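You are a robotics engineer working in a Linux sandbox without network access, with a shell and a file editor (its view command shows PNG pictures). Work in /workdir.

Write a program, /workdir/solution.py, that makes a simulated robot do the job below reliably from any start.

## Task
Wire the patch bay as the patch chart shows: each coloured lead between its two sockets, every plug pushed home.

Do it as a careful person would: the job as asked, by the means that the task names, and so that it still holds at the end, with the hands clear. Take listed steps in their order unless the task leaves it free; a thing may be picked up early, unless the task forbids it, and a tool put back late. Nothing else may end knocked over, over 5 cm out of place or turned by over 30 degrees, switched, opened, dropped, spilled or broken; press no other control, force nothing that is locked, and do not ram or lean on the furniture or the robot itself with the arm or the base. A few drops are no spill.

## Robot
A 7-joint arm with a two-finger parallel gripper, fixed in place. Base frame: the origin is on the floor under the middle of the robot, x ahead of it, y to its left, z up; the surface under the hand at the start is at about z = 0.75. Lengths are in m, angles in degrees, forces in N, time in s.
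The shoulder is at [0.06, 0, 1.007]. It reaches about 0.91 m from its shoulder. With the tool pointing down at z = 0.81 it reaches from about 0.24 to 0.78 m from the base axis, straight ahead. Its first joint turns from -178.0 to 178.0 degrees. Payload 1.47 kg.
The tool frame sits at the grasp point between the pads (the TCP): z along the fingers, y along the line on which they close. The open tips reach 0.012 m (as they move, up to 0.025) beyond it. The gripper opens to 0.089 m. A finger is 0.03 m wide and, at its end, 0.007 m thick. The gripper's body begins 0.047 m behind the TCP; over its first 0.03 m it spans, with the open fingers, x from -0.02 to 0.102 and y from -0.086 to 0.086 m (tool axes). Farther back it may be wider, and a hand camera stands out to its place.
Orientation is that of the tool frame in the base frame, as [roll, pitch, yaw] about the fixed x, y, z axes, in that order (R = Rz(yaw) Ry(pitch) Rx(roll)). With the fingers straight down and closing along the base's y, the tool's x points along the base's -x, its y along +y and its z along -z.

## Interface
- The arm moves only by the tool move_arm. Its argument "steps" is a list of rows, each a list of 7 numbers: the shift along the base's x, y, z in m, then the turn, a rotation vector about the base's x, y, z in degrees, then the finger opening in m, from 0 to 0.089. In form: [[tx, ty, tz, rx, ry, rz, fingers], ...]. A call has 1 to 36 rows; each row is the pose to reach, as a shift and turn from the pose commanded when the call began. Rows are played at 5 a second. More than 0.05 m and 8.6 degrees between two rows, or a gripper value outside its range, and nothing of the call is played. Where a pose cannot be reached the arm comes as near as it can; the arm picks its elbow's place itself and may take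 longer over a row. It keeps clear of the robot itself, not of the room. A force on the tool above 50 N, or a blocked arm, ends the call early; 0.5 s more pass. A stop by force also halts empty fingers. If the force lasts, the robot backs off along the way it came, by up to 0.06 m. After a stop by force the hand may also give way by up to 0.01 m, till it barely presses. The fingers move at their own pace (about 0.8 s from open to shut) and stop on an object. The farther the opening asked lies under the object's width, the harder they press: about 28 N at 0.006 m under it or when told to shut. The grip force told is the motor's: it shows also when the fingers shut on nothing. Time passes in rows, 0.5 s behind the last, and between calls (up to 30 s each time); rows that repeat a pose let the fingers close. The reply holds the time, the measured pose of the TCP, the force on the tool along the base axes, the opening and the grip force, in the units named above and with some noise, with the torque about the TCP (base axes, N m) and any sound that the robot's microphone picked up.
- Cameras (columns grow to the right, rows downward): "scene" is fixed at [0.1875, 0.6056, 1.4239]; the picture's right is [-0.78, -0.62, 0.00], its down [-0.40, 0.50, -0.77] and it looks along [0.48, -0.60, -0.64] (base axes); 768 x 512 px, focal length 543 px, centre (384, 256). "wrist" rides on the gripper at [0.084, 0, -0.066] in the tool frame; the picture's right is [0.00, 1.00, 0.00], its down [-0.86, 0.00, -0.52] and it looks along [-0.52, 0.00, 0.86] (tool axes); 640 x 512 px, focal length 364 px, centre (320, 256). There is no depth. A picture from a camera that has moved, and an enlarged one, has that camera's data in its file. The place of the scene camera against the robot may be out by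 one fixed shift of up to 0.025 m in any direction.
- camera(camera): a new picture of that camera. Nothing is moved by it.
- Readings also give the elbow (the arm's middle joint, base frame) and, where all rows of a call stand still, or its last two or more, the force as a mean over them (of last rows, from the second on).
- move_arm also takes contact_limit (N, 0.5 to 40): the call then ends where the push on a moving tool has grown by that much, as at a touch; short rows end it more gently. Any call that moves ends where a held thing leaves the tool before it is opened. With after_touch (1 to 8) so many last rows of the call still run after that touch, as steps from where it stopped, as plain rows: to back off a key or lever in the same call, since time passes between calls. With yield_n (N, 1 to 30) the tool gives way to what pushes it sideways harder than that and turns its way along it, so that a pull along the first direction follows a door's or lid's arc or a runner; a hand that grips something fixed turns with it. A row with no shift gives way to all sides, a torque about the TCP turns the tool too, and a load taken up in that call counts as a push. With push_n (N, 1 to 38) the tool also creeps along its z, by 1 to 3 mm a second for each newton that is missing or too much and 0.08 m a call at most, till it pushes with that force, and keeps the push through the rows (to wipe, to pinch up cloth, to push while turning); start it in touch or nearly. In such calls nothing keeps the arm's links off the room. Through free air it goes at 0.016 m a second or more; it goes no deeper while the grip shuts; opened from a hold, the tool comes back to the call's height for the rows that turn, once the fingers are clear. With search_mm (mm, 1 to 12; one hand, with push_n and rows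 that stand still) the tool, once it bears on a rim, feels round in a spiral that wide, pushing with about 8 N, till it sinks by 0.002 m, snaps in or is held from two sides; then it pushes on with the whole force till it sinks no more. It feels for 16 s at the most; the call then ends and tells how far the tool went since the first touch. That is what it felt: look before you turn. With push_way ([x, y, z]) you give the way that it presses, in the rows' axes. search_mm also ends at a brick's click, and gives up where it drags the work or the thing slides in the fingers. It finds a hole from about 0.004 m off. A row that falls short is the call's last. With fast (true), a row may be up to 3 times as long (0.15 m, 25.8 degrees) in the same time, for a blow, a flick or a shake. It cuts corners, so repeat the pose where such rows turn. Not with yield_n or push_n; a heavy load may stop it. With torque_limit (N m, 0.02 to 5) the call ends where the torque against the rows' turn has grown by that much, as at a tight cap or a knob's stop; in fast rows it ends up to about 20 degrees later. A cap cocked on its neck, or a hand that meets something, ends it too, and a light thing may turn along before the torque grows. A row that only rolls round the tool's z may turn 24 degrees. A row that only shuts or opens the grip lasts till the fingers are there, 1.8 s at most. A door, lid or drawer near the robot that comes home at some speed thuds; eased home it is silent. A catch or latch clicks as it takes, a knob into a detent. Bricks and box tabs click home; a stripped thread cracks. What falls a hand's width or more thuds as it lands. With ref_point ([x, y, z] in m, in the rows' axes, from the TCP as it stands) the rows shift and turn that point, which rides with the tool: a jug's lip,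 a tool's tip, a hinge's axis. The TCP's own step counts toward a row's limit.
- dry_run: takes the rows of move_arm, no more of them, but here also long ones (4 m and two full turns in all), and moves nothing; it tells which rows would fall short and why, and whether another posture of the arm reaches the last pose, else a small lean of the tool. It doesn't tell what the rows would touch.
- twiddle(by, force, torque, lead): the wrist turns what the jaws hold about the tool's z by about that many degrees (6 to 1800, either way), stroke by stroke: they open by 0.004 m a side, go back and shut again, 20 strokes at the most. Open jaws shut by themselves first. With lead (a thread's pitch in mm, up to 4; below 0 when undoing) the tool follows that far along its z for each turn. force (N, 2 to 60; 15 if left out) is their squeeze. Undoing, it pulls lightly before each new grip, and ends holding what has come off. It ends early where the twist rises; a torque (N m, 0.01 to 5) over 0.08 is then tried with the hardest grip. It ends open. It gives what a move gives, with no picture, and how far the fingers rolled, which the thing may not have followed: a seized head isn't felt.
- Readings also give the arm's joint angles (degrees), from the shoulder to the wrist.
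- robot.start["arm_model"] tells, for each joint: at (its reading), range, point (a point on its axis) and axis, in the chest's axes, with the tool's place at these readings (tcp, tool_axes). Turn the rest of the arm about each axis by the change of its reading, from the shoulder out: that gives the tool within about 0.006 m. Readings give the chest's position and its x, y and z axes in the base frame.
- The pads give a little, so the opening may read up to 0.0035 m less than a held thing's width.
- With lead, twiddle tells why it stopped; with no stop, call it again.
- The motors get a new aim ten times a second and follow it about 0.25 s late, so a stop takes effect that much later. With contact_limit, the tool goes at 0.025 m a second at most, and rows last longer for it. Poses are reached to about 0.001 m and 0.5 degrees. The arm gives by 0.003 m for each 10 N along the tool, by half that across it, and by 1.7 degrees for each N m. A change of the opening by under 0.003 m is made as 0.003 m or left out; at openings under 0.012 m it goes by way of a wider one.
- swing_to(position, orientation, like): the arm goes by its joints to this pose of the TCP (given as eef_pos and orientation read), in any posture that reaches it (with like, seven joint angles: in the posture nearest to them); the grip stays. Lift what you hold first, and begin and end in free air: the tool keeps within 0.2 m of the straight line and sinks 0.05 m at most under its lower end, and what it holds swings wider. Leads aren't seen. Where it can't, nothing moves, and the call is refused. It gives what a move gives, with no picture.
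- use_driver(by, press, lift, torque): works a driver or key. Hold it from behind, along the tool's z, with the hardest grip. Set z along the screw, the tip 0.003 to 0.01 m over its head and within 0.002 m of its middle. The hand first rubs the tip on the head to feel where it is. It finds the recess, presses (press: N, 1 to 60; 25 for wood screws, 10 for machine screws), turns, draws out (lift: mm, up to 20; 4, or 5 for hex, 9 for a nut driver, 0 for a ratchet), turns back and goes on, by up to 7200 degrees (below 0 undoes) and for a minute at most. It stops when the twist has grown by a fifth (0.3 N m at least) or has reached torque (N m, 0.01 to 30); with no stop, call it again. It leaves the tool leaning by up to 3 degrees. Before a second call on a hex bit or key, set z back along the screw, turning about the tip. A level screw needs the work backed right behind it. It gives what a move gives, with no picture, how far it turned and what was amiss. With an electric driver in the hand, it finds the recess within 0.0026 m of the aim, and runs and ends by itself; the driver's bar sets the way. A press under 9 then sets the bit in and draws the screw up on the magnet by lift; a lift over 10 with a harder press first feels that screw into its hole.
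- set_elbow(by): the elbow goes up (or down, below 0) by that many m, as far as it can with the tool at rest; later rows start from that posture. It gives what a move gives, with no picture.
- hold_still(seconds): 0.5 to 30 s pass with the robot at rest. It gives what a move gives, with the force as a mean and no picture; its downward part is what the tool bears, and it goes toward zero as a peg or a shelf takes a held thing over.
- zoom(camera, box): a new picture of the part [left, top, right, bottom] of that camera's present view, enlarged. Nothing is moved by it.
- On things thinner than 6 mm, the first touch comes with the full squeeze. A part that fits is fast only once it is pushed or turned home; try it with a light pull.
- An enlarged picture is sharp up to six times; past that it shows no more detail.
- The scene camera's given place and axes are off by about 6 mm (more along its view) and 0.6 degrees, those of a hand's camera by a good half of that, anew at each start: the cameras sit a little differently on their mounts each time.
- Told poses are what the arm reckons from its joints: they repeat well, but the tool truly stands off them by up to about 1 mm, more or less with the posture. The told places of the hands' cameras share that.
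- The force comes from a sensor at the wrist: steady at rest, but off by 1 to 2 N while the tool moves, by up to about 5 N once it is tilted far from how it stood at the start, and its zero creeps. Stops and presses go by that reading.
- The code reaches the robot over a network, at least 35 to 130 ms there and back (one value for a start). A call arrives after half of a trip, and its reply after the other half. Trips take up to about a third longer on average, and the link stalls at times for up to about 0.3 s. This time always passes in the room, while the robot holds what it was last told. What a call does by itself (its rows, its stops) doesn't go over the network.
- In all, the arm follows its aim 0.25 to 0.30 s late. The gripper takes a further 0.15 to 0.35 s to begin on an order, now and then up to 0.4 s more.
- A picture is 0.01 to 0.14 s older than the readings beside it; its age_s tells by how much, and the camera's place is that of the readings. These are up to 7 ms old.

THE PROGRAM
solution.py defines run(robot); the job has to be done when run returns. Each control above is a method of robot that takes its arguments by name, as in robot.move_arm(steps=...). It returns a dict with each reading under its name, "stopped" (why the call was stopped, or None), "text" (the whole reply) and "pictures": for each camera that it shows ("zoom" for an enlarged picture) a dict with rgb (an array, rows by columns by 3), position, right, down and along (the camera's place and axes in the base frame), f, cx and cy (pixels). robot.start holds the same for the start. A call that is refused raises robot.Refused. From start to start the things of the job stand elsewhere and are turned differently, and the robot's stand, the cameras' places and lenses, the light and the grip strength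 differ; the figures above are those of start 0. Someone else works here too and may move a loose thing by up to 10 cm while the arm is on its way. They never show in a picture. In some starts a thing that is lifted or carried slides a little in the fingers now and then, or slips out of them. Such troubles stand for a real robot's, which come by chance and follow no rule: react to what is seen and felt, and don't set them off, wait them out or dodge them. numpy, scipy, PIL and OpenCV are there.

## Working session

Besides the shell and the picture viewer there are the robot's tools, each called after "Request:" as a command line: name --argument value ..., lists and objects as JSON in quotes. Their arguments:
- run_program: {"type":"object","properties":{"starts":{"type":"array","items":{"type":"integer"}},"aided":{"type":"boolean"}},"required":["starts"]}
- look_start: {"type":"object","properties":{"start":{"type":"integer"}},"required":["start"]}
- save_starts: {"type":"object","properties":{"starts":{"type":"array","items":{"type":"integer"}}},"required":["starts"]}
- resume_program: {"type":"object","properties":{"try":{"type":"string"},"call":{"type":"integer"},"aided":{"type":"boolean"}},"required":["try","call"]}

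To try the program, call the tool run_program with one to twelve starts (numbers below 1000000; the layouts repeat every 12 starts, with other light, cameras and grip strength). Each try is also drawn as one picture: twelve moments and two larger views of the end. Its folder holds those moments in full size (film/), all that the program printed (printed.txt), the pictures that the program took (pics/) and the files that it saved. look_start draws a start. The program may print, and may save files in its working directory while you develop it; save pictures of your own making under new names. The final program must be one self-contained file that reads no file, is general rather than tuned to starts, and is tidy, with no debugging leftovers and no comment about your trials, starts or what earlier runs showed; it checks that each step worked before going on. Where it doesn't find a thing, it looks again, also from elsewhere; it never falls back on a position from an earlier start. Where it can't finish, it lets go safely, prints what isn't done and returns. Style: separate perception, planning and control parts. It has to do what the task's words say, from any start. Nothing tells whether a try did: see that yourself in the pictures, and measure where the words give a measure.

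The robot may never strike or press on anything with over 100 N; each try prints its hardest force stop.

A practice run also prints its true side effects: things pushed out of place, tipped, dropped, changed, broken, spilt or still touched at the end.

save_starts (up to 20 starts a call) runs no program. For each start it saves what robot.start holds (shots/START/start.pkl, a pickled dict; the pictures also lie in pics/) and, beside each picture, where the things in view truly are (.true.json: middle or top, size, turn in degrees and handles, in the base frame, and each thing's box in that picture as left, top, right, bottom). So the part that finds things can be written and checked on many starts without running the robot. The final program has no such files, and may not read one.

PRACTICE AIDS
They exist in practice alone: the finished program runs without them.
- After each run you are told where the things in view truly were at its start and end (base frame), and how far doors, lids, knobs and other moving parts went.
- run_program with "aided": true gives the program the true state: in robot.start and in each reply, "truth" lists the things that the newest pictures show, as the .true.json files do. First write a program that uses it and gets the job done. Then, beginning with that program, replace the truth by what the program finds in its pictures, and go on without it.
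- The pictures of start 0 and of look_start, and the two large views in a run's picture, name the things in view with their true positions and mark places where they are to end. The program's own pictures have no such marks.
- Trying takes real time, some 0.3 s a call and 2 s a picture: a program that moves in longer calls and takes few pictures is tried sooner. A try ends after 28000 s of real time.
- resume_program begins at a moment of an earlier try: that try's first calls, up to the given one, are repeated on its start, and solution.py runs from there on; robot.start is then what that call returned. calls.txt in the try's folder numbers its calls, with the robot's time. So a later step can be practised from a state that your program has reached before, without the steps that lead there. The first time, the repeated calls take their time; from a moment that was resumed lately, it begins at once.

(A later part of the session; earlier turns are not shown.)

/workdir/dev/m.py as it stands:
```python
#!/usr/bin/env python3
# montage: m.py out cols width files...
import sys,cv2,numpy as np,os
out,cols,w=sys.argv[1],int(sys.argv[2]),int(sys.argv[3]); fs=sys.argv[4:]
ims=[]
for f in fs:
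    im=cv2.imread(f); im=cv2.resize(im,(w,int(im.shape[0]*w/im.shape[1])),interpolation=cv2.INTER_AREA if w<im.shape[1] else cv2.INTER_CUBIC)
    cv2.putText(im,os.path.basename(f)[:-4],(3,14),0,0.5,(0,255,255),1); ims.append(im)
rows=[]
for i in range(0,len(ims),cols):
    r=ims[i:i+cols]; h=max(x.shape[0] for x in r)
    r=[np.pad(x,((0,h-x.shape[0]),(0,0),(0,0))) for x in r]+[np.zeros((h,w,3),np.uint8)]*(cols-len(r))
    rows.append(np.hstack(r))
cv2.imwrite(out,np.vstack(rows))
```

Request:
run_program --starts '[3,9,11]' --aided true

```text
start 3: the program crashed; ended at 0 s after 1 calls; force stops 0; side effects: none; picture: runs/004_start3/film.png
truly, at the start (base frame, m): green patch lead middle [0.539, 0.253, 0.756]; green plug middle [0.452, 0.337, 0.757], turned -123.0 degrees; green plug middle [0.424, 0.297, 0.757], turned -122.0 degrees; white patch lead middle [0.514, 0.224, 0.755]; white plug middle [0.398, 0.183, 0.757], turned -58.0 degrees; white plug middle [0.422, 0.144, 0.757], turned -61.0 degrees; red patch lead middle [0.707, 0.158, 0.753]; red plug middle [0.589, 0.189, 0.757], turned -94.0 degrees; red plug middle [0.586, 0.144, 0.757], turned -94.0 degrees; blue patch lead middle [0.535, -0.198, 0.753]; blue plug middle [0.426, -0.143, 0.757], turned -106.0 degrees; blue plug middle [0.414, -0.188, 0.757], turned -106.0 degrees; yellow patch lead middle [0.743, -0.328, 0.753]; yellow plug middle [0.622, -0.337, 0.757], turned -75.0 degrees; yellow plug middle [0.634, -0.382, 0.757], turned -75.0 degrees; purple patch lead middle [0.633, -0.527, 0.753]
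truly, at the end (base frame, m): green patch lead middle [0.539, 0.253, 0.756]; green plug middle [0.452, 0.337, 0.757], turned -123.0 degrees; green plug middle [0.424, 0.297, 0.757], turned -122.0 degrees; white patch lead middle [0.514, 0.224, 0.755]; white plug middle [0.398, 0.183, 0.757], turned -58.0 degrees; white plug middle [0.422, 0.144, 0.757], turned -61.0 degrees; red patch lead middle [0.707, 0.158, 0.753]; red plug middle [0.589, 0.189, 0.757], turned -94.0 degrees; red plug middle [0.586, 0.144, 0.757], turned -94.0 degrees; blue patch lead middle [0.535, -0.198, 0.753]; blue plug middle [0.426, -0.143, 0.757], turned -106.0 degrees; blue plug middle [0.414, -0.188, 0.757], turned -106.0 degrees; yellow patch lead middle [0.743, -0.328, 0.753]; yellow plug middle [0.622, -0.337, 0.757], turned -75.0 degrees; yellow plug middle [0.634, -0.382, 0.757], turned -75.0 degrees; purple patch lead middle [0.633, -0.527, 0.753]
Traceback (most recent call last):
  File "solution.py", line 59, in run
    print(brief(swing(a,[0.45,0,1.1],hand(0,31),[0,-20,0,90,0,60,0])))
                ~~~~~^^^^^^^^^^^^^^^^^^^^^^^^^^^^^^^^^^^^^^^^^^^^^^^
  File "solution.py", line 53, in swing
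    a.last = a.r.swing_to(position=[float(v) for v in p], orientation=[float(v) for v in Rot.from_matrix(R).as_euler('xyz', degrees=True)], **kw)
             ~~~~~~~~~~~~^^^^^^^^^^^^^^^^^^^^^^^^^^^^^^^^^^^^^^^^^^^^^^^^^^^^^^^^^^^^^^^^^^^^^^^^^^^^^^^^^^^^^^^^^^^^^^^^^^^^^^^^^^^^^^^^^^^^^^^^
Refused: it found no way there; nothing moved

start 9: the program ran to its end; ended at 54 s after 34 calls; force stops 0; side effects: none; picture: runs/004_start9/film.png
truly, at the start (base frame, m): green patch lead middle [0.7, 0.326, 0.753]; green plug middle [0.58, 0.303, 0.757], turned -68.0 degrees; green plug middle [0.598, 0.26, 0.757], turned -68.0 degrees; white patch lead middle [0.648, 0.157, 0.753]; white plug middle [0.536, 0.207, 0.757], turned -103.0 degrees; white plug middle [0.526, 0.162, 0.757], turned -103.0 degrees; red patch lead middle [0.541, -0.031, 0.753]; red plug middle [0.452, 0.052, 0.757], turned -122.0 degrees; red plug middle [0.427, 0.014, 0.757], turned -122.0 degrees; blue patch lead middle [0.523, -0.304, 0.754]; blue plug middle [0.452, -0.245, 0.757], turned -67.0 degrees; blue plug middle [0.47, -0.287, 0.757], turned -67.0 degrees; yellow patch lead middle [0.553, -0.436, 0.753]; yellow plug middle [0.441, -0.387, 0.757], turned -103.0 degrees; yellow plug middle [0.431, -0.432, 0.757], turned -103.0 degrees; purple patch lead middle [0.604, -0.516, 0.753]
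truly, at the end (base frame, m): green patch lead middle [0.7, 0.326, 0.753]; green plug middle [0.58, 0.303, 0.757], turned -68.0 degrees; green plug middle [0.598, 0.26, 0.757], turned -68.0 degrees; white patch lead middle [0.648, 0.157, 0.753]; white plug middle [0.536, 0.207, 0.757], turned -103.0 degrees; white plug middle [0.527, 0.166, 0.757], turned -108.0 degrees; red patch lead middle [0.42, 0.044, 0.753]; red plug middle [0.488, 0.165, 0.757], turned -176.0 degrees; red plug middle [0.269, 0.114, 0.757], turned -124.0 degrees; blue patch lead middle [0.48, -0.288, 0.754]; blue plug middle [0.404, -0.241, 0.757], turned -56.0 degrees; blue plug middle [0.423, -0.292, 0.757], turned -43.0 degrees; yellow patch lead middle [0.553, -0.436, 0.753]; yellow plug middle [0.441, -0.387, 0.757], turned -103.0 degrees; yellow plug middle [0.431, -0.432, 0.757], turned -103.0 degrees; purple patch lead middle [0.604, -0.516, 0.753]
.0003], 'contact_force': [0.1, -0.2, 0.0], 'moment': [0.04, 0.02, 0.0], 'grip_width': 0.0888, 'grasp_force': 0.0, 'joint angles': [0.8, -16.8, -0.7, 128.7, -0.2, 67.7, 0.3]}
{'name': 'red plug', 'centre': [0.427, 0.014, 0.757], 'size': [0.014, 0.014, 0.076], 'yaw': -122.0, 'tilt': 90, 'foot_top_z': [0.75, 0.764]}
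{'stopped': None, 'time_s': 35.0, 'eef_pos': [0.4343, 0.0097, 0.776], 'contact_force': [0.0, -0.3, 0.0], 'moment': [0.04, 0.01, 0.0], 'grip_width': 0.0139, 'grasp_force': 28.3, 'joint angles': [-2.0, 4.6, 3.4, 149.0, -0.9, 26.2, 34.1]}
{'stopped': None, 'time_s': 37.4, 'eef_pos': [0.4197, 0.0193, 0.782], 'contact_force': [10.3, -7.0, -1.8], 'moment': [-0.07, -0.13, -0.01], 'grip_width': 0.0139, 'grasp_force': 27.4, 'joint angles': [-1.0, 0.9, 4.2, 152.5, -0.9, 25.5, 36.3]}
{'stopped': None, 'time_s': 39.1, 'eef_pos': [0.3986, 0.0332, 0.7826], 'contact_force': [10.1, -6.7, -1.5], 'moment': [-0.04, -0.13, 0.0], 'grip_width': 0.0139, 'grasp_force': 28.1, 'joint angles': [0.3, -2.6, 5.5, 156.6, -0.3, 24.9, 38.2]}
{'stopped': None, 'time_s': 40.7, 'eef_pos': [0.3775, 0.0465, 0.7826], 'contact_force': [11.0, -7.0, -1.4], 'moment': [-0.06, -0.14, -0.01], 'grip_width': 0.0139, 'grasp_force': 27.9, 'joint angles': [1.7, -5.8, 7.1, 160.3, 0.8, 24.4, 40.2]}
{'stopped': None, 'time_s': 42.3, 'eef_pos': [0.3569, 0.0598, 0.7824], 'contact_force': [11.8, -8.6, -1.4], 'moment': [-0.08, -0.18, -0.04], 'grip_width': 0.0139, 'grasp_force': 28.0, 'joint angles': [3.5, -9.1, 8.9, 163.8, 2.3, 24.1, 42.4]}
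{'stopped': None, 'time_s': 43.9, 'eef_pos': [0.3352, 0.0733, 0.7821], 'contact_force': [12.0, -9.8, -1.7], 'moment': [-0.15, -0.22, -0.07], 'grip_width': 0.0139, 'grasp_force': 27.8, 'joint angles': [5.7, -12.6, 10.8, 167.2, 4.4, 24.3, 44.6]}
{'stopped': None, 'time_s': 45.5, 'eef_pos': [0.3136, 0.0859, 0.7819], 'contact_force': [12.4, -11.0, -1.7], 'moment': [-0.09, -0.16, -0.09], 'grip_width': 0.0139, 'grasp_force': 27.1, 'joint angles': [8.7, -16.2, 12.6, 170.3, 7.2, 24.9, 46.7]}
{'stopped': None, 'time_s': 47.0, 'eef_pos': [0.2912, 0.0998, 0.7809], 'contact_force': [12.6, -11.4, -1.2], 'moment': [-0.13, -0.21, -0.1], 'grip_width': 0.0139, 'grasp_force': 28.0, 'joint angles': [12.4, -19.7, 14.7, 173.2, 10.3, 25.5, 49.4]}
{'stopped': None, 'time_s': 48.6, 'eef_pos': [0.2689, 0.1123, 0.7805], 'contact_force': [11.8, -10.7, -1.4], 'moment': [-0.13, -0.22, -0.09], 'grip_width': 0.0139, 'grasp_force': 27.8, 'joint angles': [16.7, -23.3, 16.8, 175.7, 13.6, 26.8, 52.4]}

start 11: the program crashed; ended at 0 s after 1 calls; force stops 0; side effects: none; picture: runs/004_start11/film.png
truly, at the start (base frame, m): green patch lead middle [0.571, 0.238, 0.753]; green plug middle [0.475, 0.314, 0.757], turned -117.0 degrees; green plug middle [0.454, 0.273, 0.757], turned -117.0 degrees; white patch lead middle [0.734, 0.271, 0.753]; white plug middle [0.629, 0.333, 0.757], turned -110.0 degrees; white plug middle [0.614, 0.29, 0.757], turned -110.0 degrees; red patch lead middle [0.599, 0.084, 0.753]; red plug middle [0.488, 0.136, 0.757], turned -104.0 degrees; red plug middle [0.477, 0.091, 0.757], turned -104.0 degrees; blue patch lead middle [0.822, -0.175, 0.753]; blue plug middle [0.708, -0.217, 0.757], turned -59.0 degrees; blue plug middle [0.732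, -0.257, 0.757], turned -59.0 degrees; yellow patch lead middle [0.671, -0.219, 0.753]; yellow plug middle [0.549, -0.224, 0.757], turned -77.0 degrees; yellow plug middle [0.559, -0.269, 0.757], turned -77.0 degrees; purple patch lead middle [0.604, -0.346, 0.753]
truly, at the end (base frame, m): green patch lead middle [0.571, 0.238, 0.753]; green plug middle [0.475, 0.314, 0.757], turned -117.0 degrees; green plug middle [0.454, 0.273, 0.757], turned -117.0 degrees; white patch lead middle [0.734, 0.271, 0.753]; white plug middle [0.629, 0.333, 0.757], turned -110.0 degrees; white plug middle [0.614, 0.29, 0.757], turned -110.0 degrees; red patch lead middle [0.599, 0.084, 0.753]; red plug middle [0.488, 0.136, 0.757], turned -104.0 degrees; red plug middle [0.477, 0.091, 0.757], turned -104.0 degrees; blue patch lead middle [0.822, -0.175, 0.753]; blue plug middle [0.708, -0.217, 0.757], turned -59.0 degrees; blue plug middle [0.732, -0.257, 0.757], turned -59.0 degrees; yellow patch lead middle [0.671, -0.219, 0.753]; yellow plug middle [0.549, -0.224, 0.757], turned -77.0 degrees; yellow plug middle [0.559, -0.269, 0.757], turned -77.0 degrees; purple patch lead middle [0.604, -0.346, 0.753]
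Traceback (most recent call last):
  File "solution.py", line 59, in run
    print(brief(swing(a,[0.45,0,1.1],hand(0,31),[0,-20,0,90,0,60,0])))
                ~~~~~^^^^^^^^^^^^^^^^^^^^^^^^^^^^^^^^^^^^^^^^^^^^^^^
  File "solution.py", line 53, in swing
    a.last = a.r.swing_to(position=[float(v) for v in p], orientation=[float(v) for v in Rot.from_matrix(R).as_euler('xyz', degrees=True)], **kw)
             ~~~~~~~~~~~~^^^^^^^^^^^^^^^^^^^^^^^^^^^^^^^^^^^^^^^^^^^^^^^^^^^^^^^^^^^^^^^^^^^^^^^^^^^^^^^^^^^^^^^^^^^^^^^^^^^^^^^^^^^^^^^^^^^^^^^^
Refused: it found no way there; nothing moved
```

```bash
cd /workdir; head -12 runs/004_start9/printed.txt | cut -c1-260; P=runs/004_start9/pics; dev/m.py tmp/a.png 3 560 $(ls $P/*.png | tail -n +3)
```

```text
{'stopped': None, 'time_s': 3.3, 'eef_pos': [0.4501, -0.0002, 1.0997], 'contact_force': [0.1, -0.1, -0.1], 'moment': [0.01, 0.05, 0.04], 'grip_width': 0.0888, 'grasp_force': 0.1, 'joint angles': [48.9, -51.9, -33.3, 139.3, -41.8, 61.0, 32.5]}
{'stopped': None, 'time_s': 5.1, 'eef_pos': [0.5934, -0.0205, 1.1409], 'contact_force': [0.0, -0.2, -0.2], 'moment': [0.02, 0.02, 0.05], 'grip_width': 0.0888, 'grasp_force': 0.1, 'joint angles': [67.3, -25.7, -57.1, 111.7, -31.5, 53.9, 19.4]}
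{'stopped': None, 'time_s': 7.7, 'eef_pos': [0.5226, -0.0197, 0.9396], 'contact_force': [-0.3, 0.1, 0.0], 'moment': [-0.01, 0.04, 0.05], 'grip_width': 0.0888, 'grasp_force': 0.1, 'joint angles': [56.2, -28.6, -67.3, 146.8, -139.5, 12.9, 114.3]}
{'stopped': None, 'time_s': 10.8, 'eef_pos': [0.6451, -0.0462, 0.9712], 'contact_force': [-0.2, -0.1, 0.0], 'moment': [-0.01, -0.03, 0.01], 'grip_width': 0.0888, 'grasp_force': 0.0, 'joint angles': [39.2, 26.1, -49.9, 93.8, 13.1, 63.3, 48.1]}
{'stopped': None, 'time_s': 15.1, 'eef_pos': [0.6051, -0.0633, 0.9672], 'contact_force': [0.0, -0.2, -0.1], 'moment': [0.07, 0.07, 0.03], 'grip_width': 0.0888, 'grasp_force': 0.0, 'joint angles': [12.6, 12.5, -34.2, 109.7, 48.2, 63.4, -104.7]}
{'stopped': None, 'time_s': 17.8, 'eef_pos': [0.6158, 0.0608, 0.9211], 'contact_force': [0.0, -0.4, -0.1], 'moment': [0.03, -0.04, 0.01], 'grip_width': 0.0888, 'grasp_force': 0.0, 'joint angles': [40.5, 22.8, -33.4, 100.3, -3.1, 60.4, -89.2]}
{'stopped': None, 'time_s': 20.2, 'eef_pos': [0.5906, 0.0024, 0.938], 'contact_force': [-0.2, 0.0, -0.1], 'moment': [0.03, -0.02, 0.0], 'grip_width': 0.0888, 'grasp_force': 0.0, 'joint angles': [23.3, 14.1, -25.3, 105.7, 7.0, 61.6, -154.7]}
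{'stopped': None, 'time_s': 25.2, 'eef_pos': [0.5001, -0.0003, 0.9999], 'contact_force': [0.0, 0.0, -0.1], 'moment': [-0.05, 0.07, 0.1], 'grip_width': 0.0888, 'grasp_force': 0.1, 'joint angles': [75.1, 56.7, -85.3, 167.7, -7.6, -87.4, 56.5]}
{'stopped': None, 'time_s': 29.5, 'eef_pos': [0.45, 0.0002, 1.0003], 'contact_force': [0.1, -0.2, 0.0], 'moment': [0.04, 0.02, 0.0], 'grip_width': 0.0888, 'grasp_force': 0.0, 'joint angles': [0.8, -16.8, -0.7, 128.7, -0.2, 67.7, 0.3]}
{'name': 'red plug', 'centre': [0.427, 0.014, 0.757], 'size': [0.014, 0.014, 0.076], 'yaw': -122.0, 'tilt': 90, 'foot_top_z': [0.75, 0.764]}
{'stopped': None, 'time_s': 35.0, 'eef_pos': [0.4343, 0.0097, 0.776], 'contact_force': [0.0, -0.3, 0.0], 'moment': [0.04, 0.01, 0.0], 'grip_width': 0.0139, 'grasp_force': 28.3, 'joint angles': [-2.0, 4.6, 3.4, 149.0, -0.9, 26.2, 34.1]}
{'stopped': None, 'time_s': 37.4, 'eef_pos': [0.4197, 0.0193, 0.782], 'contact_force': [10.3, -7.0, -1.8], 'moment': [-0.07, -0.13, -0.01], 'grip_width': 0.0139, 'grasp_force': 27.4, 'joint angles': [-1.0, 0.9, 4.2, 152.5, -0.9, 25.5, 36.3]}
```

View /workdir/tmp/a.png

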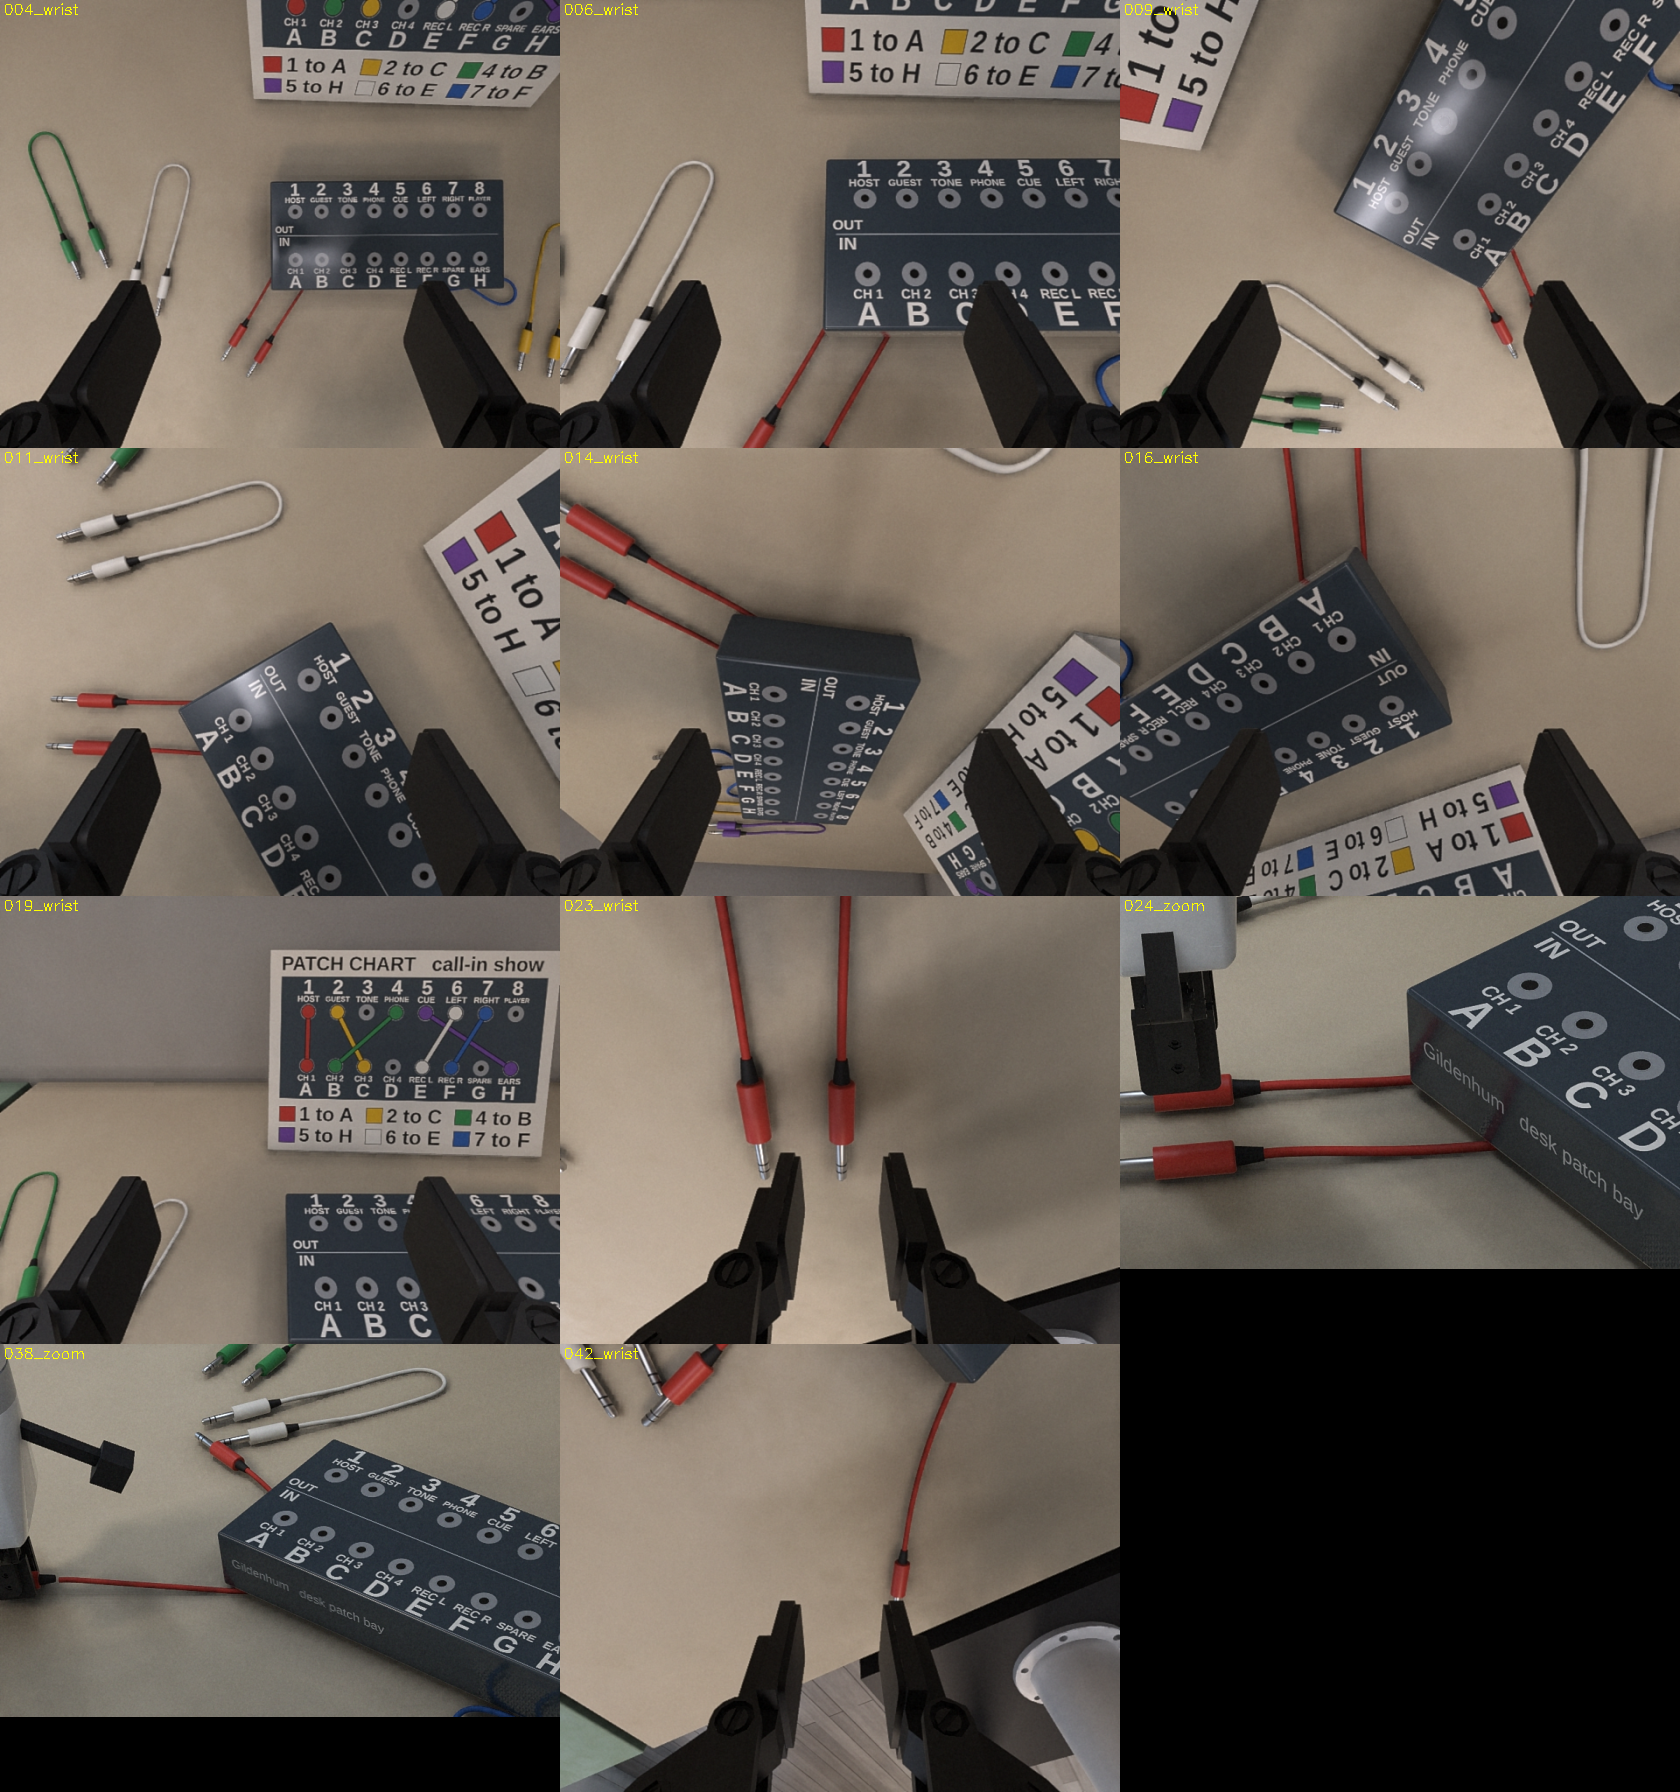

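```bash
cd /workdir; cat > dev/t2.py <<'EOF'
import pickle,numpy as np,cv2,glob,sys
from scipy.optimize import least_squares
from scipy.spatial.transform import Rotation as Rot
from scipy import ndimage as ndi
def proj(c,X):
    d=X-c['position'];z=d@c['along']
    return np.stack([c['cx']-.5+c['f']*(d@c['right'])/z,c['cy']-.5+c['f']*(d@c['down'])/z],-1)
def ortho(c,x0,x1,y0,y1,z,res):
    X,Y=np.meshgrid(np.arange(x1,x0,-res),np.arange(y1,y0,-res),indexing='ij')
    P=np.stack([X,Y,np.full_like(X,z)],-1);uv=proj(c,P).astype('f4')
    return cv2.remap(c['rgb'],uv[...,0],uv[...,1],cv2.INTER_LINEAR),P
def rings(c,z=0.79):
    res=0.0007
    o,P=ortho(c,0.35,0.85,-0.35,0.35,z,res); g=o.astype('f4').mean(2)
    n=15; r=np.hypot(*np.mgrid[-n:n+1,-n:n+1])*res
    T=cv2.GaussianBlur(((r>0.0033)&(r<0.0088)).astype('f4')-0.3*(r<=0.0033),(0,0),1).astype('f4')
    s=cv2.matchTemplate(g,T,cv2.TM_CCOEFF_NORMED); s=np.pad(s,n)
    pk=np.argwhere((s==ndi.maximum_filter(s,15))&(s>0.65)); out=[]
    for i,j in pk:
        di=0.5*(s[i-1,j]-s[i+1,j])/(s[i-1,j]-2*s[i,j]+s[i+1,j]); dj=0.5*(s[i,j-1]-s[i,j+1])/(s[i,j-1]-2*s[i,j]+s[i,j+1])
        out.append((*(P[i,j]-[di*res,dj*res,0]),s[i,j]))
    return np.array(out),o
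if __name__=='__main__':
    cs=[pickle.load(open(f,'rb')) for f in sorted(glob.glob(sys.argv[1]+'/p00[1-6]*.pkl'))]
    R=[rings(c)[0] for c in cs]
    print([ (len(r),r[:,3].min().round(2),r[:,3].mean().round(2)) for r in R])
    c0=R[0][:,:3].mean(0); u=np.linalg.svd(R[0][:,:2]-c0[:2])[2][0]; u*=np.sign(u[1]); yaw=np.arctan2(-u[0],u[1])
    G=np.array([[(0.5-r),(3.5-k),0] for r in range(2) for k in range(8)])
    def pts(p): return Rot.from_rotvec(p[3:6]).apply(G*[p[6],p[7],0])+p[:3]
    p0=np.r_[c0,0,0,yaw,0.066,0.036,np.zeros(8)]
    obs=[]
    for c,r in zip(cs,R):
        for q in r:
            d=np.linalg.norm(pts(p0)-q[:3],axis=1)
            if d.min()<0.015: obs.append((c,d.argmin(),proj(c,q[:3])))
    for free in (0,1,2):
        def res(p):
            X=pts(p);dR=Rot.from_rotvec(p[11:14]).as_matrix();e=[]
            for c,k,uv in obs:
                A=np.stack([c['right'],c['down'],c['along']],1); d=(A@dR).T@(X[k]-c['position']-A@p[8:11]); xy=d[:2]/d[2]
                e+=list(c['f']*(1+p[14]*(free>0))*xy*(1+p[15]*(free>1)*(xy@xy))+[c['cx']-.5,c['cy']-.5]-uv)
            return np.r_[e,p[14:]*1e-3]
        s=least_squares(res,p0,loss='soft_l1',f_scale=0.3); np.set_printoptions(suppress=True,precision=5,linewidth=200)
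        sd=np.sqrt(np.diag(np.linalg.inv(s.jac.T@s.jac)))*s.fun.std()
        print(len(obs),s.fun.std(),'\n',s.x,'\n',sd)
    for f in sorted(glob.glob(sys.argv[1]+'/p*scene.pkl')): print(rings(pickle.load(open(f,'rb')))[0].round(3))
EOF
python3 dev/t2.py runs/004_start9
```

```text
[(19, np.float64(0.71), np.float64(0.79)), (59, np.float64(0.65), np.float64(0.81)), (16, np.float64(0.65), np.float64(0.79)), (19, np.float64(0.67), np.float64(0.81)), (16, np.float64(0.66), np.float64(0.7)), (13, np.float64(0.67), np.float64(0.71))]
39 4.374908239465286 
 [ 0.61324 -0.16697  0.80581  0.00798  0.00421  0.00425  0.06638  0.03627  0.00033  0.00214  0.00022  0.00073 -0.008   -0.00108  0.       0.     ] 
 [   0.00916    0.01078    0.00522    0.0343     0.05534    0.06741    0.00445    0.00241    0.00527    0.00343    0.01915    0.00929    0.02067    0.06594 4374.90824 4374.90824]
39 4.373352057271406 
 [ 0.61332 -0.16687  0.8058   0.00799  0.00427  0.0047   0.06632  0.03625  0.00032  0.00214  0.00026  0.00072 -0.00797 -0.00156  0.00074  0.     ] 
 [   0.01541    0.01873    0.00537    0.03448    0.05614    0.09697    0.00931    0.00473    0.00542    0.00345    0.01978    0.00943    0.02137    0.09879    0.1124  4373.35206]
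39 4.385275184073021 
 [ 0.61337 -0.16694  0.80589  0.00681  0.00461  0.00505  0.06635  0.03627  0.00037  0.00215  0.00059  0.00077 -0.00816 -0.0019  -0.00062 -0.00189] 
 [0.01544 0.0188  0.00627 0.05216 0.05796 0.09799 0.00927 0.00477 0.00571 0.0035  0.02254 0.00962 0.02227 0.09936 0.11894 0.06377]
[[ 0.645 -0.027  0.79   0.756]
 [ 0.577 -0.065  0.79   0.774]
 [ 0.578 -0.102  0.79   0.769]
 [ 0.577 -0.028  0.79   0.757]
 [ 0.547 -0.14   0.79   0.695]
 [ 0.433 -0.184  0.79   1.   ]
 [ 0.433 -0.192  0.79   1.   ]
 [ 0.43  -0.169  0.79   1.   ]
 [ 0.43  -0.179  0.79   1.   ]
 [ 0.43  -0.181  0.79   1.   ]
 [ 0.43  -0.19   0.79   1.   ]
 [ 0.43  -0.192  0.79   1.   ]
 [ 0.43  -0.192  0.79   1.   ]
 [ 0.43  -0.197  0.79   1.   ]
 [ 0.381 -0.128  0.79   1.   ]
 [ 0.38  -0.123  0.79   0.87 ]
 [ 0.378 -0.13   0.79   1.   ]
 [ 0.376 -0.134  0.79   1.   ]
 [ 0.375 -0.129  0.79   1.   ]
 [ 0.375 -0.119  0.79   0.87 ]
 [ 0.375    nan  0.79   0.87 ]
 [ 0.375 -0.12   0.79   0.87 ]
 [ 0.375 -0.122  0.79   0.87 ]
 [ 0.371 -0.129  0.79   1.   ]
 [ 0.371 -0.131  0.79   1.   ]
 [ 0.371 -0.136  0.79   1.   ]
 [ 0.368 -0.134  0.79   1.   ]
 [ 0.363 -0.111  0.79   0.942]
 [ 0.363 -0.116  0.79   1.   ]]
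[[ 0.56  -0.15   0.79   0.782]
 [ 0.549 -0.115  0.79   0.754]
 [ 0.538 -0.079  0.79   0.787]
 [ 0.526 -0.044  0.79   0.764]
 [ 0.515 -0.008  0.79   0.771]
 [ 0.507 -0.207  0.79   0.769]
 [ 0.503  0.028  0.79   0.763]
 [ 0.496 -0.171  0.79   0.8  ]
 [ 0.484 -0.136  0.79   0.791]
 [ 0.478 -0.216  0.79   0.671]
 [ 0.473 -0.1    0.79   0.797]
 [ 0.462 -0.064  0.79   0.792]
 [ 0.45  -0.029  0.79   0.795]
 [ 0.443 -0.109  0.79   0.682]
 [ 0.439  0.007  0.79   0.782]]/workdir/dev/t2.py:20: RuntimeWarning: invalid value encountered in scalar divide
  di=0.5*(s[i-1,j]-s[i+1,j])/(s[i-1,j]-2*s[i,j]+s[i+1,j]); dj=0.5*(s[i,j-1]-s[i,j+1])/(s[i,j-1]-2*s[i,j]+s[i,j+1])
```

```bash
cd /workdir; mkdir -p src; cat > src/a_geometry.py <<'EOF'
"""Wires a patch bay as its chart shows."""
import itertools
from dataclasses import dataclass, field

import cv2
import numpy as np
from scipy import ndimage
from scipy.optimize import least_squares
from scipy.spatial.transform import Rotation

# ---------------------------------------------------------------------------
# Geometry
# ---------------------------------------------------------------------------

UP = np.array([0.0, 0.0, 1.0])


def unit(v):
    v = np.asarray(v, float)
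    return v / (np.linalg.norm(v, axis=-1, keepdims=True) + 1e-12)


def norm(v):
    return np.linalg.norm(v, axis=-1)


def turn(axis, degrees):
    return Rotation.from_rotvec(np.asarray(axis, float) * degrees, degrees=True).as_matrix()


def heading(degrees):
    return np.array([np.cos(np.radians(degrees)), np.sin(np.radians(degrees)), 0.0])


def azimuth(v):
    return float(np.degrees(np.arctan2(v[1], v[0])))


def wrap(degrees):
    return (degrees + 180.0) % 360.0 - 180.0


def angle_between(a, b):
    return float(np.degrees(np.arccos(np.clip(unit(a) @ unit(b), -1, 1))))


class Picture:
    """A picture with its pinhole camera; `mount` corrects the camera's told place and axes."""

    def __init__(self, data, mount=None):
        self.rgb = np.ascontiguousarray(data["rgb"], np.uint8)
        self.f = data["f"]
        self.centre = np.array([data["cx"], data["cy"]]) - 0.5
        self.told_origin = np.array(data["position"], float)
        axes = np.column_stack([data["right"], data["down"], data["along"]])
        self.told_axes = Rotation.from_matrix(axes).as_matrix()
        self.remount(np.zeros(6) if mount is None else mount)

    def remount(self, mount):
        self.origin = self.told_origin + self.told_axes @ mount[:3]
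        self.axes = self.told_axes @ Rotation.from_rotvec(mount[3:]).as_matrix()

    def depth(self, points):
        return (points - self.origin) @ self.axes[:, 2]

    def project(self, points):
        local = (points - self.origin) @ self.axes
        return self.centre + self.f * local[..., :2] / np.maximum(local[..., 2:], 1e-4)

    def rays(self, pixels):
        flat = (np.asarray(pixels, float) - self.centre) / self.f
        return flat @ self.axes[:, :2].T + self.axes[:, 2]

    def on_level(self, pixels, z):
        rays = self.rays(pixels)
        return self.origin + rays * ((z - self.origin[2]) / np.minimum(rays[..., 2:], -1e-3))

    def contains(self, pixels, margin=0):
        size = np.array(self.rgb.shape[1::-1]) - 1
        return np.all((pixels >= margin) & (pixels <= size - margin), axis=-1)

    def sample(self, points, image=None):
        """Values of the picture (or of a map laid over it) where the points appear."""
        return sample(self.rgb if image is None else image, self.project(points))


def sample(image, pixels):
    """Bilinear look-up of an image at an array of pixel positions."""
    flat = np.clip(pixels, -1e4, 1e4).astype(np.float32).reshape(-1, 2)
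    count = len(flat)
    grid = np.pad(flat, ((0, -count % 256), (0, 0))).reshape(-1, 256, 2)
    values = cv2.remap(image, grid, None, cv2.INTER_LINEAR, borderMode=cv2.BORDER_REPLICATE)
    return values.reshape((-1,) + image.shape[2:])[:count].reshape(pixels.shape[:-1] + image.shape[2:])


EOF
cat > src/b_bay.py <<'EOF'
# ---------------------------------------------------------------------------
# Perception: the bay
# ---------------------------------------------------------------------------

SOCKET_NAMES = "12345678ABCDEFGH"
SOCKETS = np.array([[0.066 * (0.5 - row), 0.036 * (3.5 - column), 0.0] for row in (0, 1) for column in range(8)])
HOLE_RADIUS, RING_RADIUS = 0.0035, 0.009
BAY_HEIGHT = 0.056


@dataclass
class Bay:
    """The bay's top face: x towards the numbered row, y towards socket 1, z up."""
    origin: np.ndarray
    axes: np.ndarray

    def to_base(self, local):
        return self.origin + np.asarray(local) @ self.axes.T

    def to_local(self, points):
        return (points - self.origin) @ self.axes

    @property
    def sockets(self):
        return self.to_base(SOCKETS)

    def moved(self, change):
        return Bay(self.origin + change[:3], Rotation.from_rotvec(change[3:]).as_matrix() @ self.axes)


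def ring_likeness(grey, step):
    """How much each place of a plan view, `step` metres to the pixel, looks like a socket."""
    half = int(round((RING_RADIUS + 0.002) / step))
    radius = np.hypot(*np.mgrid[-half:half + 1, -half:half + 1]) * step
    inside = lambda edge: np.clip((edge - radius) / max(step, 0.0008) + 0.5, 0, 1)
    window = inside(RING_RADIUS + 0.0018)
    window /= window.sum()
    template = inside(RING_RADIUS) - 1.2 * inside(HOLE_RADIUS)
    template -= (template * window).sum()
    template /= np.sqrt((template ** 2 * window).sum())
    spread = cv2.filter2D(grey ** 2, -1, window) - cv2.filter2D(grey, -1, window) ** 2
    return cv2.filter2D(grey, -1, template * window) / np.sqrt(np.maximum(spread, 0) + 9.0)


def locate_bay(picture, top_z):
    """Search a whole picture for the two rows of sockets; None if they are not in it."""
    step = 0.0015
    x, y = np.meshgrid(np.arange(0.25, 0.95, step), np.arange(-0.55, 0.55, step), indexing="ij")
    plane = np.stack([x, y, np.full_like(x, top_z)], -1)
    score = ring_likeness(picture.sample(plane).mean(2, dtype=np.float32), step)
    score *= picture.contains(picture.project(plane), 4)
    score = cv2.GaussianBlur(ndimage.maximum_filter(np.maximum(score - 0.35, 0), 3), (0, 0), 0.8)
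    peaks = np.argwhere((score == ndimage.maximum_filter(score, 9)) & (score > 0.15))
    peaks = peaks[np.argsort(-score[tuple(peaks.T)])[:12]]
    best, best_score = None, 2.2
    for yaw in np.arange(-60, 60, 0.75) if len(peaks) else []:
        axes = turn(UP, yaw)
        offsets = (SOCKETS @ axes.T)[:, :2] / step
        centres = (peaks[:, None] - offsets).reshape(-1, 2)
        totals = sample(score, (centres[:, None] + offsets)[..., ::-1]).sum(1)
        if totals.max() > best_score:
            best_score = totals.max()
            best = Bay(plane[0, 0] + np.append(centres[totals.argmax()] * step, 0), axes)
    return best


def sight_sockets(picture, bay, reach):
    """The sockets that show within `reach` of where they are expected: (indices, pixels)."""
    step = 0.0004
    inner = int(reach / step) + 1
    half = inner + int((RING_RADIUS + 0.002) / step)
    patch = np.dstack([*np.mgrid[-half:half + 1, -half:half + 1] * step, np.zeros((2 * half + 1,) * 2)])
    grey = picture.rgb.mean(2, dtype=np.float32)
    indices, pixels = [], []
    for index, socket in enumerate(SOCKETS):
        centre = bay.to_base(socket)
        if not picture.contains(picture.project(centre), abs(picture.f * RING_RADIUS / picture.depth(centre))):
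            continue
        score = ring_likeness(picture.sample(bay.to_base(socket + patch), grey), step)
        score = score[half - inner:half + inner + 1, half - inner:half + inner + 1]
        i, j = np.unravel_index(score.argmax(), score.shape)
        if score[i, j] < 0.75 or min(i, j) == 0 or max(i, j) == 2 * inner:
            continue
        found = np.array([i + peak_offset(*score[i - 1:i + 2, j]), j + peak_offset(*score[i, j - 1:j + 2]), inner])
        indices.append(index)
        pixels.append(picture.project(bay.to_base(socket + (found - inner) * step)))
    return np.array(indices, int), np.array(pixels).reshape(-1, 2)


def peak_offset(before, at, after):
    return 0.5 * (before - after) / np.minimum(before - 2 * at + after, -1e-9)


def calibrate(pictures, bay):
    """Fit the hand camera's mount and the bay's pose together to the sockets in several pictures."""
    mount = np.zeros(6)
    for reach in (0.012, 0.004):
        sightings = [sight_sockets(picture, bay, reach) for picture in pictures]

        def misfit(x):
            errors = [x[:3] / 0.005, x[3:6] / 0.008, x[9:11] / 0.02]
            for picture, (indices, pixels) in zip(pictures, sightings):
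                picture.remount(x[:6])
                errors.append((picture.project(bay.moved(x[6:]).sockets[indices]) - pixels).ravel() / 0.5)
            return np.concatenate(errors)

        fit = least_squares(misfit, np.append(mount, np.zeros(6)), loss="soft_l1", x_scale=0.005)
        errors = misfit(fit.x)[8:] * 0.5
        mount, bay = fit.x[:6], bay.moved(fit.x[6:])
    return mount, bay, errors, [len(s[0]) for s in sightings]


EOF
cat > dev/t3.py <<'EOF'
import pickle,glob,sys,time
exec(open('src/a_geometry.py').read()+open('src/b_bay.py').read())
np.set_printoptions(suppress=True,precision=5,linewidth=200)
ps=[Picture(pickle.load(open(f,'rb'))) for f in sorted(glob.glob(sys.argv[1]+'/p00[1-6]*.pkl'))]
t=time.time()
for p in ps: b=locate_bay(p,0.806); print(b and (b.origin,azimuth(b.axes[:,0])))
print(time.time()-t)
m,b,e,n=calibrate(ps,locate_bay(ps[0],0.806)); print(m,b,e.std(),n,time.time()-t)
x,y=np.meshgrid(np.arange(0.1,-0.1,-0.00025),np.arange(0.19,-0.19,-0.00025),indexing='ij')
P=b.to_base(np.stack([x,y,0*x],-1))
cv2.imwrite('tmp/a.png',np.vstack([ps[i].sample(P)[...,::-1] for i in (0,1)]))
EOF
python3 dev/t3.py runs/004_start9
```

```text
(array([ 0.6145, -0.1705,  0.806 ]), 0.0)
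(array([ 0.6145, -0.169 ,  0.806 ]), 0.0)
(array([ 0.613, -0.133,  0.806]), 0.0)
(array([ 0.616, -0.166,  0.806]), 0.0)
(array([ 0.6152 , -0.16256,  0.806  ]), 0.7500000000000001)
(array([ 0.6115, -0.163 ,  0.806 ]), 0.0)
2.795825719833374
[ 0.0007   0.0022   0.0019   0.0009  -0.00945  0.00281] Bay(origin=array([ 0.61277, -0.16589,  0.80593]), axes=array([[ 1.     , -0.0009 ,  0.00193],
       [ 0.00091,  0.99999, -0.00479],
       [-0.00193,  0.00479,  0.99999]])) 0.12065679233777006 [16, 12, 8, 10, 16, 12] 8.176509857177734
```

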